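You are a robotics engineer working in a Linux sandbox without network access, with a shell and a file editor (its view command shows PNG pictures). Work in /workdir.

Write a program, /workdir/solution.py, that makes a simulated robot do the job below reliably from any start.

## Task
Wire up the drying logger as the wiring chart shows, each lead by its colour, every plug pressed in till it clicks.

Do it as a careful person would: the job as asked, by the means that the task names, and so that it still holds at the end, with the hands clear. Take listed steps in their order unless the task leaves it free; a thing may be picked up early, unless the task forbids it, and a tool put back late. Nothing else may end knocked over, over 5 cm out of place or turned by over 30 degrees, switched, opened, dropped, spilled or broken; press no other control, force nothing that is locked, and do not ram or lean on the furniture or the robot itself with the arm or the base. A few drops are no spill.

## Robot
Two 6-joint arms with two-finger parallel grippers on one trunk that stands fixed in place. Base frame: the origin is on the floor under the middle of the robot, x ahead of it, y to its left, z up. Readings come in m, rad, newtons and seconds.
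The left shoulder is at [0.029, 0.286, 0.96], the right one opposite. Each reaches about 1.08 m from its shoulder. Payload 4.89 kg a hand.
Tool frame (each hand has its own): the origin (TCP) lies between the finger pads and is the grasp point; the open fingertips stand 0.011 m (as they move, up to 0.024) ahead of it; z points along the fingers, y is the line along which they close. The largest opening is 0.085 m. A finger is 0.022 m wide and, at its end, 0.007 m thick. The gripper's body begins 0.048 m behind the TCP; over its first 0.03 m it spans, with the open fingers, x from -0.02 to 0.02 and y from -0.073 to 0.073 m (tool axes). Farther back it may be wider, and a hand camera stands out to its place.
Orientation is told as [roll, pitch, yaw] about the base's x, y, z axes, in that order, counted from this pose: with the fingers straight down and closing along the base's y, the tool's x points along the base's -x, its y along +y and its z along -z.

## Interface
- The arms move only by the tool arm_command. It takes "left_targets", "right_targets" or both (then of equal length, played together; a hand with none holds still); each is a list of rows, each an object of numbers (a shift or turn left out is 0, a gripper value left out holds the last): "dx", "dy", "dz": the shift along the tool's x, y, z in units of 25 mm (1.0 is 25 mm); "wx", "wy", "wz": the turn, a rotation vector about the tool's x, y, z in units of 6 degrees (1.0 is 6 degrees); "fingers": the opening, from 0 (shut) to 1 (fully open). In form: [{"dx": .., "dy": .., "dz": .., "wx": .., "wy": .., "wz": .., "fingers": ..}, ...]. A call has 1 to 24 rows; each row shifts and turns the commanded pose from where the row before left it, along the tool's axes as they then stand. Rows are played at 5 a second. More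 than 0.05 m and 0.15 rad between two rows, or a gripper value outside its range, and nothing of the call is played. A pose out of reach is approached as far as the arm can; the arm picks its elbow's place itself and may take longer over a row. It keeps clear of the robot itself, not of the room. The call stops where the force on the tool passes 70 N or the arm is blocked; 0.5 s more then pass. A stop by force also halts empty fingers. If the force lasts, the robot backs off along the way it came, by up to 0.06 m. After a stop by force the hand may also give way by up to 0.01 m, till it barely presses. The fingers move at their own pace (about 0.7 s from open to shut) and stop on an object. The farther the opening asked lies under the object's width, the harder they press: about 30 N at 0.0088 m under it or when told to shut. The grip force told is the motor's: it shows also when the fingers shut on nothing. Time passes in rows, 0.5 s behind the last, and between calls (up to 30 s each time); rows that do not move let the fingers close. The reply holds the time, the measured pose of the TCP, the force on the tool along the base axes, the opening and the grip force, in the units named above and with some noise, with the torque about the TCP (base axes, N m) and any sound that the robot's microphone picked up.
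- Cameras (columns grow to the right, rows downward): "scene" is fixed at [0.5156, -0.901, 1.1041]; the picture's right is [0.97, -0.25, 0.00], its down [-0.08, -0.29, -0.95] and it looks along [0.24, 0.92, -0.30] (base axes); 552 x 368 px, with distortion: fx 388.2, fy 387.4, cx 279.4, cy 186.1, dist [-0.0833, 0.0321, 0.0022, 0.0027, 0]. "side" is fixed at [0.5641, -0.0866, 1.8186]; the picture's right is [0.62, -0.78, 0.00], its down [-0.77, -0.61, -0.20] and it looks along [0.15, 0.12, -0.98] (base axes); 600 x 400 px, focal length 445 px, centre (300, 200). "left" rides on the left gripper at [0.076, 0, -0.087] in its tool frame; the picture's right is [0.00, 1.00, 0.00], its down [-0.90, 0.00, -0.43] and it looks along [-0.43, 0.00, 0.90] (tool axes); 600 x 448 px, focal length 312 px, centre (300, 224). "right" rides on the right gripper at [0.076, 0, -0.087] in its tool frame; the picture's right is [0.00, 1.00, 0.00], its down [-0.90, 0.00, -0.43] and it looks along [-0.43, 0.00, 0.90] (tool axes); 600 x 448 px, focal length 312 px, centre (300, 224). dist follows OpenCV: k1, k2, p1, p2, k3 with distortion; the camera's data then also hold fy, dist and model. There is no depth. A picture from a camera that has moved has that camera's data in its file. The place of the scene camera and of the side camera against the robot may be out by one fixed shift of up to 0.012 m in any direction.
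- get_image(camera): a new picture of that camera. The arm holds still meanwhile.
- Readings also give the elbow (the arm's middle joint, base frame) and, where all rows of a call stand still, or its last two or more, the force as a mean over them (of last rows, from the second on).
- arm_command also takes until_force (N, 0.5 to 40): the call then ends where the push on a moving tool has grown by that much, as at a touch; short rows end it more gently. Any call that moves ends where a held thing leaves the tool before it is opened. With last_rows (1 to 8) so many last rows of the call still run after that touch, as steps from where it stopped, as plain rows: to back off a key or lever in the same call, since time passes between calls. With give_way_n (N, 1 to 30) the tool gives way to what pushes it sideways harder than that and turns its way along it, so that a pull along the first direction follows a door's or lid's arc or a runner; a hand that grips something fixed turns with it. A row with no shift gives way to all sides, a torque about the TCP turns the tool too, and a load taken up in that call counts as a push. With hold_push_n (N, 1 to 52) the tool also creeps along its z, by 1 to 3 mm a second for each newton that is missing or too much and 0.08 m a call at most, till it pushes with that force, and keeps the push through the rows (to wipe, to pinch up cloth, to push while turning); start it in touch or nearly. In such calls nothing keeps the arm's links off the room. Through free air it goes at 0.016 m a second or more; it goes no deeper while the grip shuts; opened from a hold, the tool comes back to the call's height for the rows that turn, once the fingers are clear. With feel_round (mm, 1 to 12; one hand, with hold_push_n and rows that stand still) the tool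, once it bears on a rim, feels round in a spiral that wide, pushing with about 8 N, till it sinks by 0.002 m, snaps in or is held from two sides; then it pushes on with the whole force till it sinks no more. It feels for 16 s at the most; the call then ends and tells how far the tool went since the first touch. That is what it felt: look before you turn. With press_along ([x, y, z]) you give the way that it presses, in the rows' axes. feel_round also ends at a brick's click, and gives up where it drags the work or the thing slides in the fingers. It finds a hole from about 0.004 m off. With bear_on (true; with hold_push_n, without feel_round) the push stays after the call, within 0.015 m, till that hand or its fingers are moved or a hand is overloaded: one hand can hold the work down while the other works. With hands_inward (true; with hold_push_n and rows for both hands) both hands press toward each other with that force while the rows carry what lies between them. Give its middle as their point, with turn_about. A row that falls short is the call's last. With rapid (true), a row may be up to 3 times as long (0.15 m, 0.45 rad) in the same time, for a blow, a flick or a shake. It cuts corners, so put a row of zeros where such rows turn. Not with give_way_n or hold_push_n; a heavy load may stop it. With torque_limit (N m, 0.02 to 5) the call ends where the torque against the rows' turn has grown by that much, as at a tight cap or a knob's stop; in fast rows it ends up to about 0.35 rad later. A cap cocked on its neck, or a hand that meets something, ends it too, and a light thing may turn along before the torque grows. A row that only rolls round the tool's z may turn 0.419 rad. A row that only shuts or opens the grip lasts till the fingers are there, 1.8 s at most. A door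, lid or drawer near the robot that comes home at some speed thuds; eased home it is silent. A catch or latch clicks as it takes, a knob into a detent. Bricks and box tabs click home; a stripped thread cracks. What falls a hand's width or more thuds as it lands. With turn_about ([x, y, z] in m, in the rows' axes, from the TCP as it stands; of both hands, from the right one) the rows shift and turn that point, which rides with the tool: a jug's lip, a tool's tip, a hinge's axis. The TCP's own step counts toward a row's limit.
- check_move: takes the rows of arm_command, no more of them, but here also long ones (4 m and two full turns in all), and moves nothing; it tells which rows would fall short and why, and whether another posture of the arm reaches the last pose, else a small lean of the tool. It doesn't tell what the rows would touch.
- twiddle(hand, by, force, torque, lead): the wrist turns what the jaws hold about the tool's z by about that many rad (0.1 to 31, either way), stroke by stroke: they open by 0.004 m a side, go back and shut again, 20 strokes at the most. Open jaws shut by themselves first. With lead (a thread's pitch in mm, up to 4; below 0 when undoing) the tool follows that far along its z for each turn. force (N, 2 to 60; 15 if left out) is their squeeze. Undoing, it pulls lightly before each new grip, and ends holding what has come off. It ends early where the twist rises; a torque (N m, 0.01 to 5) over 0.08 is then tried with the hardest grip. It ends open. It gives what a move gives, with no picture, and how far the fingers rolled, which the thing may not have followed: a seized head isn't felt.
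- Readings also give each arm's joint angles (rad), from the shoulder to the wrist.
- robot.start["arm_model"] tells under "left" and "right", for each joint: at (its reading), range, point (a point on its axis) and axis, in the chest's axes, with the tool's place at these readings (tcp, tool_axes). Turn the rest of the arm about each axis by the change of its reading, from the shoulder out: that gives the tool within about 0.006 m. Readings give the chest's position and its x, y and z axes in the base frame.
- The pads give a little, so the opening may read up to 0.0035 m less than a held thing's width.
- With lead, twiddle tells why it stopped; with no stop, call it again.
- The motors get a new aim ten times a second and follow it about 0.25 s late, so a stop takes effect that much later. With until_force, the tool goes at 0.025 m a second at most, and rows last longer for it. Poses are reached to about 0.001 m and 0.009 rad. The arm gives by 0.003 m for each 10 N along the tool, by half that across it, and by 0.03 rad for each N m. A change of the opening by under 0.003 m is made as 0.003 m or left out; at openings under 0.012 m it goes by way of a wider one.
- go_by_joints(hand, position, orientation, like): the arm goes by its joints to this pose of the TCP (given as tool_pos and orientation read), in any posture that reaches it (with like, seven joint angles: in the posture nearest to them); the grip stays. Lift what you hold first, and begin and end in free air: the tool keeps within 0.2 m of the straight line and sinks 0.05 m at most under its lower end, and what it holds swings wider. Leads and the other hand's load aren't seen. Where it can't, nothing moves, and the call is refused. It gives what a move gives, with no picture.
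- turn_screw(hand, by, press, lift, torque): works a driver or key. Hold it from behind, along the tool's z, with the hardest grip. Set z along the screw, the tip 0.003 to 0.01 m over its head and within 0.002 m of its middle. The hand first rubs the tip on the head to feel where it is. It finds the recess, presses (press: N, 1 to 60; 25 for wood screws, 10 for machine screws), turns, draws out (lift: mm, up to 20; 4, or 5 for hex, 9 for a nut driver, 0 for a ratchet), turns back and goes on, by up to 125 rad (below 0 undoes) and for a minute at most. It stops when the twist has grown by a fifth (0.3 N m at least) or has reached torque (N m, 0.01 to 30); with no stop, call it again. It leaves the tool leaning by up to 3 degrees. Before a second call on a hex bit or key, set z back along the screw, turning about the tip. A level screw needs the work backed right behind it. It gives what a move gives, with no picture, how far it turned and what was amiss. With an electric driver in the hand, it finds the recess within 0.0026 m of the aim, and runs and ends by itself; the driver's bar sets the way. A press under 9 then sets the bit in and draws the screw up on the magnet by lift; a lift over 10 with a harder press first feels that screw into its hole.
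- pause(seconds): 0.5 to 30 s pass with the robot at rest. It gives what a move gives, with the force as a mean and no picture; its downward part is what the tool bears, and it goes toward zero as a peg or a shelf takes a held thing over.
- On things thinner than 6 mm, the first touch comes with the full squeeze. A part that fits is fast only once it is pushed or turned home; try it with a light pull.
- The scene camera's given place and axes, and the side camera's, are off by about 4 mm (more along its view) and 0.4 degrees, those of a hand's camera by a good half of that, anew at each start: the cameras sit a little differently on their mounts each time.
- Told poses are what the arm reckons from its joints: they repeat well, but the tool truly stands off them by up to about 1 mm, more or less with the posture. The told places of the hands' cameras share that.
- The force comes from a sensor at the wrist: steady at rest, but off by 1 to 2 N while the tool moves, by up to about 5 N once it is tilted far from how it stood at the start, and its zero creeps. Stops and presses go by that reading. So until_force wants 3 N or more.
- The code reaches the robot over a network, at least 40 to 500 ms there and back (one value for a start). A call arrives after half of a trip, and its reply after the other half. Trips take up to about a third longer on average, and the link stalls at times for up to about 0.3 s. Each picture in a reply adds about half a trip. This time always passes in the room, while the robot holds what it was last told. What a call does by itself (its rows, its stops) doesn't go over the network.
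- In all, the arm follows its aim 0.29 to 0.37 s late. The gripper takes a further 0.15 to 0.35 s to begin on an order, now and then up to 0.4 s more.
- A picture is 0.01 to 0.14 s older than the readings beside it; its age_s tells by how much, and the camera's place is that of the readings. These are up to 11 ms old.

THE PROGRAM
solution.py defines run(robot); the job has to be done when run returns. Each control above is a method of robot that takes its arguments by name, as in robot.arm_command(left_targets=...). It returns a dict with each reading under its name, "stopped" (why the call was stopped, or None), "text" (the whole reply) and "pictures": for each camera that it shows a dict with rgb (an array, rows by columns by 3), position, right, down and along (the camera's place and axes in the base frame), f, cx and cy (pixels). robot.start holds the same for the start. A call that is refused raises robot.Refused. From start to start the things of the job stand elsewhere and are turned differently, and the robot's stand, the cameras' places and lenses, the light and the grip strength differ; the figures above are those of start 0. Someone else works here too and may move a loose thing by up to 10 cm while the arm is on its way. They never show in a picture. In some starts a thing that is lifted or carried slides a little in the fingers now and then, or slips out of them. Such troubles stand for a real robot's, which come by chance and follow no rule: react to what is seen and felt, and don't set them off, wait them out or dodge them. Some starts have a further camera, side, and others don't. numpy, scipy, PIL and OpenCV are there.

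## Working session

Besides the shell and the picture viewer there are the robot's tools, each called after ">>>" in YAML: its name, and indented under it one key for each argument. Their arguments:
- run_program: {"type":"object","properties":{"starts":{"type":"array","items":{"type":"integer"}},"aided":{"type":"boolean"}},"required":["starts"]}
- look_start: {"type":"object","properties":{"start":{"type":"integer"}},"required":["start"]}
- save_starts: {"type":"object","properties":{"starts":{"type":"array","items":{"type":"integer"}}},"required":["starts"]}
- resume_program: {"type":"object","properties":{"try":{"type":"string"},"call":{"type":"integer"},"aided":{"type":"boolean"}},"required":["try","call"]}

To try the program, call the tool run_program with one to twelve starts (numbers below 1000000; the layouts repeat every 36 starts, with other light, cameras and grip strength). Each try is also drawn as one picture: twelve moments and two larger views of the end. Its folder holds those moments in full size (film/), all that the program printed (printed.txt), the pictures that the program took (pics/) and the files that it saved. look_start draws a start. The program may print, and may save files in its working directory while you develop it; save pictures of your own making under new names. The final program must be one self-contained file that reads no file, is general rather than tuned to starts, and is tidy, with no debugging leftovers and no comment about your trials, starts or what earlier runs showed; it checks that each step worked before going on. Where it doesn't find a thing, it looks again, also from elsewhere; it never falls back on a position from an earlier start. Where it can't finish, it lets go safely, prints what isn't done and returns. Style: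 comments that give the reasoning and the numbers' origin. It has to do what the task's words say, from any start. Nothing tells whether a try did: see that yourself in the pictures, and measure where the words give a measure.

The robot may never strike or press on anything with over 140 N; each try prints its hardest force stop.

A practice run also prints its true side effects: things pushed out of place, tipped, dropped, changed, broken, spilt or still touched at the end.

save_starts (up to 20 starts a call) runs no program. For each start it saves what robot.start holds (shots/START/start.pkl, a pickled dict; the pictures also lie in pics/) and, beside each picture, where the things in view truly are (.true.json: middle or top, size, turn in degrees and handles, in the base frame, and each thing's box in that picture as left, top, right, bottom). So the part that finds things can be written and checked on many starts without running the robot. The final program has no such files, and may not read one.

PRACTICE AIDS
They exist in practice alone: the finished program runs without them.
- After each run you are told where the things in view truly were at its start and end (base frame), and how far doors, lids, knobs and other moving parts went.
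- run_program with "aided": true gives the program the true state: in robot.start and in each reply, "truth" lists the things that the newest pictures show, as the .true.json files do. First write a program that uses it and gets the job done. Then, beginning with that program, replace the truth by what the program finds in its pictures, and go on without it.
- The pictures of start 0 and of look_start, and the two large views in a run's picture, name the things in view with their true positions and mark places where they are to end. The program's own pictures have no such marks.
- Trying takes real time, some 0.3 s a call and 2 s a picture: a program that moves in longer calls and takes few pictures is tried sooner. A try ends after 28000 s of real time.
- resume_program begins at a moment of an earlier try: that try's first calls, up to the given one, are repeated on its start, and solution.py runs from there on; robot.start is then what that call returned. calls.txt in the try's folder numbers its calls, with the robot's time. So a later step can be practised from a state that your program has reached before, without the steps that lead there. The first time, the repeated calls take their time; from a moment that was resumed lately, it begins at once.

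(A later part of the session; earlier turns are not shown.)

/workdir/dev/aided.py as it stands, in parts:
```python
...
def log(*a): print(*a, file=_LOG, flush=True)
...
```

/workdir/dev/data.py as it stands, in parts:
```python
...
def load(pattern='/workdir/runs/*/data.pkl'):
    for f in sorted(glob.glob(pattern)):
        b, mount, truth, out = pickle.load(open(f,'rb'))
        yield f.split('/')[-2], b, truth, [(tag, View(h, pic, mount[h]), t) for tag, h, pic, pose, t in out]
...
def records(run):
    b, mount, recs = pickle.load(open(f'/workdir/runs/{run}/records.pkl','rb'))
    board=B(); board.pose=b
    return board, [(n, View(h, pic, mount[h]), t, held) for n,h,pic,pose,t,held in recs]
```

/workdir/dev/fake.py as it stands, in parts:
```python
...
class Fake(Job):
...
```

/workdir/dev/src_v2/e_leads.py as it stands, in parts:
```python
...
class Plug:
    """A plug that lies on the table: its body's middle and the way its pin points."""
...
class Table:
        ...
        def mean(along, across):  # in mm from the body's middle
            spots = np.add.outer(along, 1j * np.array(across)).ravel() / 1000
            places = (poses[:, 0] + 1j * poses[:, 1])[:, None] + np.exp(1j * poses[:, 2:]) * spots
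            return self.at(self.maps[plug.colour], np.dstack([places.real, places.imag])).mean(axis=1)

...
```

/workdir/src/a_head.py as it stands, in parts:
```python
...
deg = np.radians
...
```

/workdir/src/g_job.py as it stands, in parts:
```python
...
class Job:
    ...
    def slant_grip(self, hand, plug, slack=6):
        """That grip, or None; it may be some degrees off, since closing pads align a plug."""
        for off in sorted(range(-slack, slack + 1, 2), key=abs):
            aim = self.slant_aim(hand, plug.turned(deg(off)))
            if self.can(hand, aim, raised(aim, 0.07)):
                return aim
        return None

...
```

```bash
cd /workdir && grep -h "inhand" runs/020_start*/log.txt | awk '{print $5,$7,$9,$11}' | python -c "
import sys,numpy as np
a=np.loadtxt(sys.stdin); print(len(a), a.mean(0), a.std(0), a.min(0), a.max(0))"; grep -h "sight" runs/020_start*/log.txt | sed 's/.*err//; s/[][]/ /g' | python -c "
import sys,numpy as np
a=np.array([l.split() for l in sys.stdin if l.strip()],float); print(len(a), a.mean(0), a.std(0), a.min(0), a.max(0))"; grep -h -A3 SHOULDER runs/020_start{82,96}/log.txt | grep -E "SHOULDER|bear" | cut -c1-80 | head -24; grep -h -B6 SHOULDER runs/020_start*/log.txt | grep -c snap; grep -h -A5 SHOULDER runs/020_start*/log.txt | awk '/SHOULDER/{s=1;n=0} /bear/{n++; if(s&&n<=2&&/snap/)print}'
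```

```text
120 [ 0.65833333 -0.12583333  0.00416667  0.95833333] [0.79136836 0.49791161 0.5533829  0.90733891] [-1.5 -1.3 -1.4  0. ] [3.1 1.5 1.3 5. ]
196 [-1.66326531e-01  5.81632653e-02 -4.59183673e-02  8.98520408e+01] [0.7160612  0.63902404 0.98090632 1.11279475] [-1.9 -1.5 -2.  81. ] [ 4.1  2.4  3.  95. ]
  SHOULDER right [ 0.1 -0.8 27.9] [0.8 0.  3.3] 0.0092
  bear right 11.3 12.5 0.0095 
  bear right -2.1 1.1 0.0129 
  bear left 6.8 13.9 0.0129 
  SHOULDER left [ 0.5 -0.1 26.9] [0.3 0.  1.1] 0.0092
  bear left 11.6 9.2 0.0092 
  bear left 11.3 19.4 0.0099 
  bear right 7.1 14.8 0.0129 
  SHOULDER right [ 0.6 -0.2 27.8] [ 0.1 -0.8  1.4] 0.0095
  bear right 12.1 11.6 0.0075 
  bear right 11.8 21.0 0.0075 
  SHOULDER left [ 0.9  0.1 27.1] [ 0.4 -0.2  1. ] 0.0088
  bear left 11.5 10.1 0.0088 
  bear left 11.5 21.1 0.0092 
  SHOULDER left [ 0.2 -0.2 27.2] [0.4 0.5 0.5] 0.0092
  bear left 11.6 9.9 0.0092 
  bear left 11.6 20.2 0.0075 
  SHOULDER right [ 0.3  0.  30.8] [-0.7  0.6  3.5] 0.0077
  bear right 11.7 10.8 0.0077 
  bear right 11.6 18.9 0.0077 
  bear right 10.6 26.1 0.0077 
  SHOULDER right [ 1.6  0.7 38.8] [-0.7  0.5 -0.4] 0.0056
  bear right 11.4 7.4 0.0056 
  bear right 5.3 9.7 0.0068 
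34
```

```bash
cd /workdir && grep -B12 -A8 "30.8\]" runs/020_start96/log.txt | cut -c1-110; python - <<'E'
import pickle, numpy as np, cv2
pose,mount,rec=pickle.load(open('runs/020_start78/records.pkl','rb'))
ims=[]
for n,h,pic,p,truth,held in rec:
    if n in (410,411,416,429,430,433): ims.append(cv2.putText(np.ascontiguousarray(pic['rgb'][...,::-1]),f'{n} {h}',(5,20),0,.7,(255,255,255),2))
print(len(ims), [r[0] for r in rec if 400<r[0]<440])
while len(ims)<6: ims.append(ims[0]*0)
cv2.imwrite('v/a.png',cv2.resize(np.vstack([np.hstack(ims[:3]),np.hstack(ims[3:6])]),None,fx=.75,fy=.75,interpolation=cv2.INTER_AREA))
E
```

```text
ring right [ 0.4 -0.1  0. ]
   [185] inhand left along 1.4 across 0.1 side 0.3 tilt 0 84.0
ring left [0.2 0.1 0. ]
  push right 5 [-0.5  4.  -0.1] 0.9 
  push right 5 [-0.1 -0.  -7.6] 1.7 
  push left 5 [0.3 4.1 0.8] 0.4 
  push left 5 [ 0.2  0.2 -7.8] 0.4 
  bear right 7.4 8.5 0.0127 
  bear right 5.5 14.4 0.0127 
  bear right 4.0 22.1 0.0127 
  bear right 1.8 25.9 0.0127 
  bear right -3.0 29.5 0.0127 
  SHOULDER right [ 0.3  0.  30.8] [-0.7  0.6  3.5] 0.0077
  bear right 11.7 10.8 0.0077 
  bear right 11.6 18.9 0.0077 
  bear right 10.6 26.1 0.0077 
  bear right 10.3 34.3 0.0077 
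  bear right 10.1 42.5 0.0077 
  SHOULDER right [ 1.6  0.7 38.8] [-0.7  0.5 -0.4] 0.0056
  bear right 11.4 7.4 0.0056 
  bear right 5.3 9.7 0.0068 
4 [404, 405, 408, 412, 413, 416, 429, 430, 433]
```

View /workdir/v/a.png

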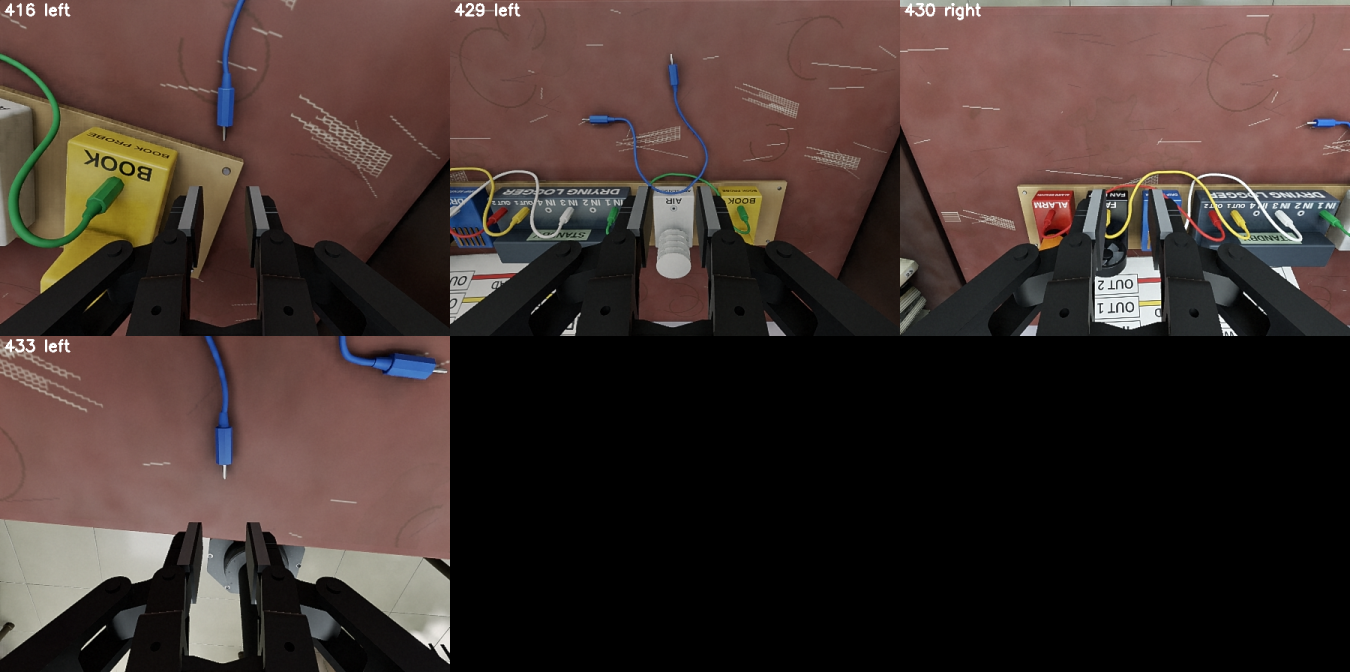

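```bash
cd /workdir && grep -A16 "38.8\]" runs/020_start96/log.txt | cut -c1-110; python - <<'E'
import re,glob
# force just before the click, per plug
for f in sorted(glob.glob('runs/020_start*/log.txt'), key=lambda f:int(re.findall(r'start(\d+)',f)[0])):
    out=[]; cur=[]; hand=None; done=False
    for l in open(f):
        w=l.split()
        if w and w[0]=='bear':
            if w[1]!=hand: hand,cur,done=w[1],[],False
            if not done:
                if 'snap' in l: out.append(f"{hand[0]}{max(cur,default=0):.0f}/{float(w[3]):.0f}"); done=True
                cur.append(float(w[3]))
        elif w and w[0] in('ring',): hand=None
    print(re.findall(r'start(\d+)',f)[0],' '.join(out))
E
```

```text
  SHOULDER right [ 1.6  0.7 38.8] [-0.7  0.5 -0.4] 0.0056
  bear right 11.4 7.4 0.0056 
  bear right 5.3 9.7 0.0068 
  bear right 4.2 16.2 0.0071 
  bear right 2.3 21.1 0.0071 
  bear right 0.3 26.8 0.0071 snap
  bear left 6.9 7.4 0.0127 
  bear left 1.7 8.8 0.0127 snap
  bear left 1.3 18.7 0.0127 
--- step at call 227, clock 443.8
plugs {'yellow': [y(0.7416,-0.2813)@18, y(0.7586,-0.3348)@18]} covered [] faults {'yellow': {'l': 1.0, 'r': 0.
shift right y(0.7416,-0.2813)@18 -> y(0.7051,-0.2813)@10
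   [229] sight right y(0.7399,-0.2819)@20 crowd 0 score 0.91/1.12 err [-0.2 -0.2] 2 90
  top grip 0.0 height 0.0008590524047721315
  grip 0.0127 27.5
--- step at call 239, clock 469.9
plugs {'yellow': [y(0.7066,-0.2813)@12, y(0.7586,-0.3348)@18]} covered [] faults {'yellow': {'l': 0.0, 'r': 0.
72 r20/23 l10/15 r6/8 l7/10 r10/16 l22/23 l16/17 r12/16 l15/17 r12/16
75 l16/18 r9/10 l9/12 r13/13 r17/18 l14/17 l16/20 r14/16 l18/21 r18/21
78 l10/11 r9/15 r14/17 l13/16 l16/18 r9/10 l10/10 r8/12 r15/17 l24/24
79 l13/16 r12/16 r6/8 l13/14 r16/17 l12/15 l7/10 r11/19 l8/11 r13/16
80 l23/21 r13/17 r9/10 l15/18 r23/23 l10/12 l10/13 r7/10 l9/12 r10/12
81 l18/20 r23/26 l19/23 r21/23 r9/11 l12/14 l19/20 r10/11 r15/16 l18/19
82 r16/20 l14/15 l14/17 r23/24 r7/9 l9/16 r15/18 l11/17 l16/17 r8/10
83 l8/10 r13/17 r18/23 l22/24 l17/19 r22/21 l17/19 r13/15 r15/17 l12/16
84 r22/24 l13/15 l15/18 r13/21 r18/18 l16/23 l24/26 r13/15 r9/12 l13/16
96 l13/15 r14/15 l7/9 r8/10 r17/18 l18/21 r42/27 l7/9 l7/9 r8/12
101 r16/19 l22/23 r10/16 l16/18 l17/18 r13/15 l13/18 r12/14 r16/16 l13/16
102 r8/9 l8/14 l5/7 r14/15 l13/16 r21/25 r15/18 l11/13 l6/8 r15/14
```

```bash
cd /workdir && cat > dev/t_reach.py <<'E'
import sys; sys.argv=['x']; exec(open('/workdir/dev/fake.py').read().split("if __name__")[0])
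j=Fake(1,0)
print('right hand, feasible azimuth range; rows x, cols y')
ys=np.arange(-.1,.41,.05); print('     ',' '.join('%9.2f'%y for y in ys))
for x in (.67,.7,.73,.76,.79,.82):
    row=[]
    for y in ys:
        ok=[a for a in range(-100,101,4) if j.slant_grip('right',Plug('red',[x,y,.746],deg(a)),0) is not None]
        row.append('%4d..%3d'%(min(ok),max(ok)) if ok else '    -    ')
    print('%.2f '%x,' '.join(row))
E
python dev/t_reach.py; grep -n "bear right 7.4\|inhand left along 1.4" runs/020_start96/log.txt; sed -n 185,196p runs/020_start96/calls.txt
```

```text
right hand, feasible azimuth range; rows x, cols y
          -0.10     -0.05      0.00      0.05      0.10      0.15      0.20      0.25      0.30      0.35      0.40
0.67  -100..  8 -100.. 12 -100.. 16  -88.. 20  -72.. 24  -60.. 24  -48.. 28  -36.. 32  -24.. 32   -8.. 36   12.. 36
0.70  -100..  8 -100.. 12  -92.. 16  -80.. 16  -68.. 20  -56.. 24  -44.. 28  -32.. 28  -16.. 32    0.. 32   24.. 36
0.73  -100..  8  -96.. 12  -84.. 12  -76.. 16  -64.. 20  -52.. 24  -40.. 24  -28.. 28  -12.. 32    8.. 32   36.. 36
0.76  -100..  4  -88..  8  -80.. 12  -68.. 16  -56.. 20  -48.. 20  -32.. 24  -20.. 28   -4.. 28   20.. 32     -    
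0.79   -92..  4  -84..  8  -72.. 12  -64.. 16  -52.. 20  -40.. 20  -28.. 24  -12.. 24    8.. 28   32.. 32     -    
0.82   -84..  4  -76..  8  -68.. 12  -56.. 16  -44.. 16  -32.. 20  -20.. 24   -4.. 24   20.. 28     -         -    
89:   [185] inhand left along 1.4 across 0.1 side 0.3 tilt 0 84.0
95:  bear right 7.4 8.5 0.0127 
185 364.8 s get_image
186 366.5 s arm_command
187 367.6 s arm_command
188 371.4 s arm_command
189 372.6 s arm_command
190 376.3 s arm_command
191 377.4 s arm_command
192 380.7 s arm_command
193 382.2 s arm_command
194 386.0 s arm_command
195 387.6 s arm_command
196 389.3 s arm_command
```

```bash
cd /workdir && cat > dev/t_shift.py <<'E'
import re,glob,sys,numpy as np
P=r'(\w)\(([-\d.]+),([-\d.]+)\)@(-?\d+)'
rows=[]
for f in [f for r in sys.argv[1:] for f in glob.glob(f'runs/{r}_start*/log.txt')]:
    L=open(f).read().splitlines()
    for i,l in enumerate(L):
        if l.startswith('shift'):
            a,g=[(c,*map(float,r)) for c,*r in re.findall(P,l)]
            prev=[x for x in L[:i] if x.startswith('plugs')][-1]
            nxt=next((x for x in L[i:] if x.startswith(('plugs','TROUBLE'))),'')
            ps=[(c,*map(float,r)) for c,*r in re.findall(P,nxt) if c==a[0]]
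            pp=[(c,*map(float,r)) for c,*r in re.findall(P,prev) if c==a[0]]
            if len(ps)<2 or len(pp)<2: continue
            r=min(ps,key=lambda p:np.hypot(p[1]-g[1],p[2]-g[2])); o=max(pp,key=lambda p:np.hypot(p[1]-a[1],p[2]-a[2]))
            t=np.radians(a[3]); d=np.array([g[1]-a[1],g[2]-a[2]])
            rows.append((a[3],g[3],r[3],d@[np.cos(t),np.sin(t)],d@[-np.sin(t),np.cos(t)],np.hypot(r[1]-g[1],r[2]-g[2]),g[2]-o[2],o[3]))
A=np.array(rows); np.set_printoptions(precision=3,suppress=True,linewidth=200); print(len(A), 'far', (A[:,5]>.01).sum())
A=A[A[:,5]<.01]
y=A[:,2]-A[:,0]
for name,X in dict(a=np.c_[A[:,1]-A[:,0],A[:,4]], b=np.c_[A[:,1]-A[:,0],A[:,4],A[:,3]*np.sign(A[:,6])]).items():
    w=np.linalg.lstsq(X,y,rcond=None)[0]; print(name,w,np.std(y-X@w),np.abs(y-X@w).max())
print(np.c_[A[:,:3],A[:,3:5]*100,y-X@w].round(0)[::3].astype(int).tolist())
E
python dev/t_shift.py 016 020
```

```text
78 far 4
a [  0.384 193.926] 8.421107463597872 33.34847869802125
b [  0.373 168.831 -59.596] 8.311555819732387 34.14380623030179
[[0, -10, 2, -1, 4, -2], [-8, 10, 10, -5, 3, 3], [4, 0, 10, -2, 2, 3], [34, 26, 4, -6, -9, -8], [22, 0, 14, -3, 1, 0], [16, 10, 26, -2, 3, 7], [-24, -10, -10, -5, 4, -2], [-28, -10, -34, -2, -1, -10], [-54, -10, -44, -2, 1, -7], [-34, 0, -10, -3, -2, 13], [-30, 0, -2, 2, 3, 12], [20, 0, 0, -1, -2, -9], [-14, -10, -8, -4, 3, -3], [2, 30, 2, -2, -2, -9], [0, 10, 4, -3, -2, 5], [98, 88, 82, -6, 11, -34], [80, 30, 42, 2, -9, -3], [-10, 10, -10, 0, 0, -7], [-36, -10, -40, -2, -1, -11], [-46, -30, -54, 3, -3, -11], [-42, -30, -56, 3, -3, -15], [-42, -30, -54, 2, -3, -13], [34, 0, 16, -2, -1, -2], [18, 10, 32, -2, 3, 12], [48, 20, 36, 0, -3, 3]]
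```

```bash
cd /workdir && for s in 75 84; do echo == $s; grep -E "^plugs|^shift|^pull|TROUBLE|  grip 0.0[02]" runs/020_start$s/log.txt | sed -E "s/'(blue|green|white|red|yellow)': //g; s/0\.([0-9]{3})[0-9]/.\1/g; s/[]['{}]//g" | cut -c1-230 | head -16; done; python - <<'E'
import pickle, numpy as np, cv2,re
ims=[]
for s,k in ((75,(3,4,5,6)),(84,(2,3,4,5))):
    pose,mount,rec=pickle.load(open(f'runs/020_start{s}/records.pkl','rb'))
    steps=[int(x) for x in re.findall(r'step at call (\d+)',open(f'runs/020_start{s}/log.txt').read())]
    for i in k:
        n=steps[i+ (2 if s==75 else 0)]
        r=[r for r in rec if r[0]<=n and r[1]=='left'][-1]
        ims.append(cv2.putText(np.ascontiguousarray(r[2]['rgb'][:300,:450,::-1]),f'{s} {r[0]}',(5,20),0,.7,(255,255,255),2))
cv2.imwrite('v/a.png',cv2.resize(np.vstack([np.hstack(ims[:4]),np.hstack(ims[4:])]),None,fx=.85,fy=.85,interpolation=cv2.INTER_AREA))
E
```

```text
== 75
plugs b(.794,.322)@2, b(.792,.378)@2, g(.730,.132)@12, g(.742,.078)@12, w(.820,.078)@6, w(.814,.133)@6, r(.806,-.105)@-36, r(.772,-.150)@-36, y(.769,-.294)@10, y(.758,-.238)@12 covered green, white faults r: 1.0, l: 0.0, l: 1.0, r
plugs b(.793,.321)@2, b(.792,.377)@2, g(.731,.133)@12, g(.741,.078)@12, w(.820,.078)@6, w(.814,.133)@6, r(.806,-.105)@-36, r(.772,-.150)@-36 covered green, white faults r: 1.0, l: 0.0, l: 1.0, r: 0.0
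shift right r(.806,-.105)@-36 -> r(.785,-.085)@0
plugs b(.791,.378)@4, b(.794,.322)@0, g(.731,.133)@12, g(.742,.078)@12, w(.820,.078)@6, w(.815,.133)@6, r(.788,-.086)@-16, r(.772,-.150)@-30 covered green, white faults r: 1.0, l: 0.0, l: 0.0, r: 0.0
plugs b(.792,.378)@2, b(.794,.322)@0, g(.730,.133)@12, g(.741,.078)@10, w(.820,.078)@6, w(.814,.134)@6 covered green, white faults r: 1.0, l: 0.0
shift left b(.794,.322)@0 -> b(.765,.302)@10
plugs b(.767,.302)@4, b(.792,.378)@2, g(.730,.133)@12, g(.741,.078)@12, w(.820,.078)@4, w(.814,.134)@6 covered green, white faults r: 0.0, l: 0.0
plugs g(.731,.133)@12, g(.742,.078)@12, w(.814,.134)@6, w(.820,.078)@6 covered green, white faults 
shift left w(.814,.134)@6 -> w(.771,.184)@12
plugs g(.698,.165)@38, g(.740,.078)@10, w(.818,.075)@4, w(.772,.184)@14 covered green, white faults 
shift left w(.772,.184)@14 -> w(.712,.228)@38
plugs g(.678,.174)@44, g(.741,.078)@12, w(.818,.075)@4, w(.713,.230)@46 covered green, white faults 
pull free right g(.741,.078)@12 right
plugs g(.773,-.150)@-32, g(.710,.160)@102, w(.818,-.084)@46, w(.654,.035)@86 covered green, white faults 
shift right g(.773,-.150)@-32 -> g(.761,-.099)@46
plugs g(.775,-.096)@14, g(.711,.158)@98, w(.812,-.089)@50, w(.651,.035)@88 covered green, white faults 
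== 84
plugs b(.766,.359)@-8, b(.756,.303)@-10, g(.824,.208)@-18, g(.805,.155)@-20, w(.803,.098)@26, w(.829,.049)@26, r(.774,-.091)@-14, r(.769,-.145)@-14, y(.741,-.262)@-20, y(.722,-.314)@-22 covered white, red faults r: 1.0, l: 0.0, r:
plugs b(.766,.359)@-8, b(.756,.303)@-10, w(.802,.098)@28, w(.829,.049)@24, r(.774,-.091)@-16, r(.769,-.145)@-14, y(.741,-.262)@-20, y(.721,-.314)@-22 covered white, red faults r: 1.0, l: 0.0, l: 0.0, r: 0.0
plugs b(.766,.359)@-8, b(.757,.304)@-10, w(.803,.098)@26, w(.829,.049)@24, r(.769,-.145)@-14, r(.775,-.091)@-16 covered white, red faults r: 1.0, l: 0.0
shift left b(.757,.304)@-10 -> b(.724,.264)@-10
plugs b(.766,.358)@-8, b(.725,.264)@-18, w(.802,.098)@28, w(.829,.049)@24, r(.775,-.091)@-16, r(.768,-.145)@-14 covered white, red faults r: 0.0, l: 0.0
plugs w(.803,.097)@26, w(.826,.047)@22, r(.769,-.145)@-14, r(.775,-.091)@-14 covered white, red faults 
shift right w(.826,.047)@22 -> w(.808,-.124)@-14
  grip .006 26.2
TROUBLE white the right hand missed its plug
plugs w(.803,.099)@28, w(.822,.048)@24, r(.774,-.092)@-18, r(.769,-.147)@-16 covered white, red faults 
pull free right r(.774,-.092)@-18 left
plugs w(.816,.058)@54, w(.794,.080)@84, r(.758,-.031)@-44, r(.703,-.072)@-58 covered red faults l: 0.4, r: 2.6
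shift left w(.816,.058)@54 -> w(.784,.018)@0
plugs w(.798,.082)@78, w(.805,.043)@44, r(.733,-.035)@-52, r(.697,-.080)@-58 covered red faults l: 0.3, r: 2.1
shift left w(.805,.043)@44 -> w(.764,.023)@0
plugs w(.809,.082)@72, w(.802,.040)@36, r(.712,-.044)@-62, r(.695,-.081)@-60 covered red faults l: 1.5, r: 2.2
```

View /workdir/v/a.png

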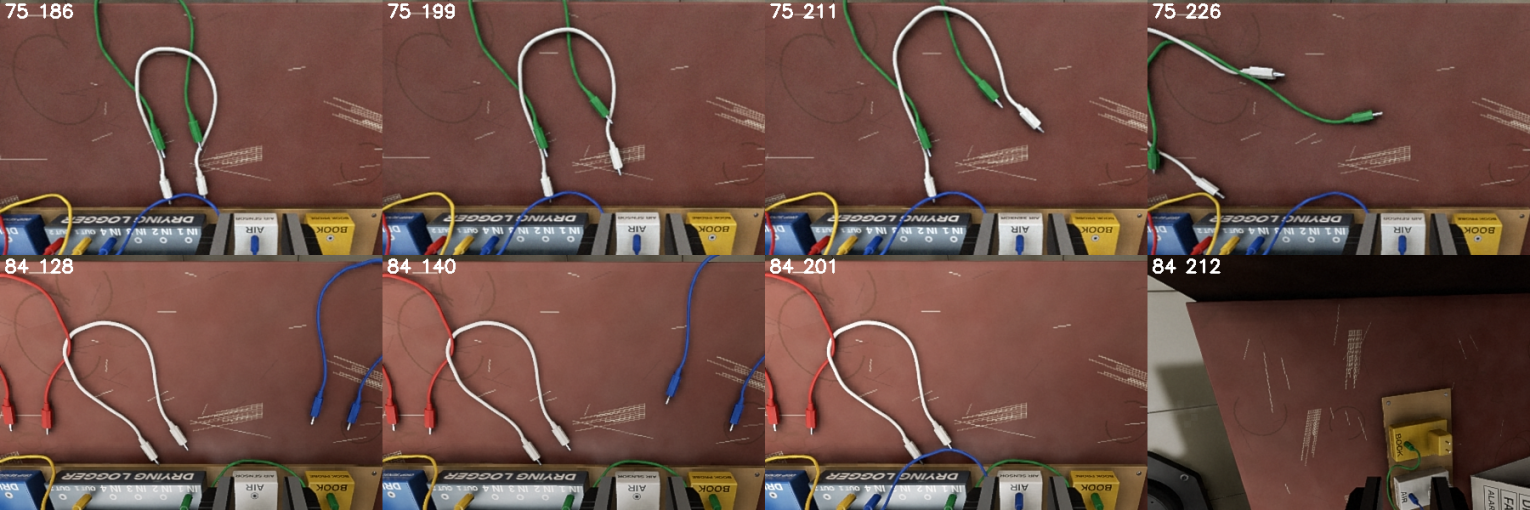

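```bash
cd /workdir && python - <<'E'
import pickle, numpy as np, cv2,re
def pic(s,n,h):
    pose,mount,rec=pickle.load(open(f'runs/020_start{s}/records.pkl','rb'))
    return [r for r in rec if r[0]<=n and r[1]==h][-1][2]['rgb'][...,::-1]
a=pic(75,186,'left')[40:240,130:280]; b=pic(84,128,'left')[60:160,40:115]
cv2.imwrite('v/a.png',np.hstack([cv2.resize(a,(450,600),interpolation=cv2.INTER_CUBIC),cv2.resize(b,(450,600),interpolation=cv2.INTER_CUBIC)]))
E
```

```text
(no output)
```

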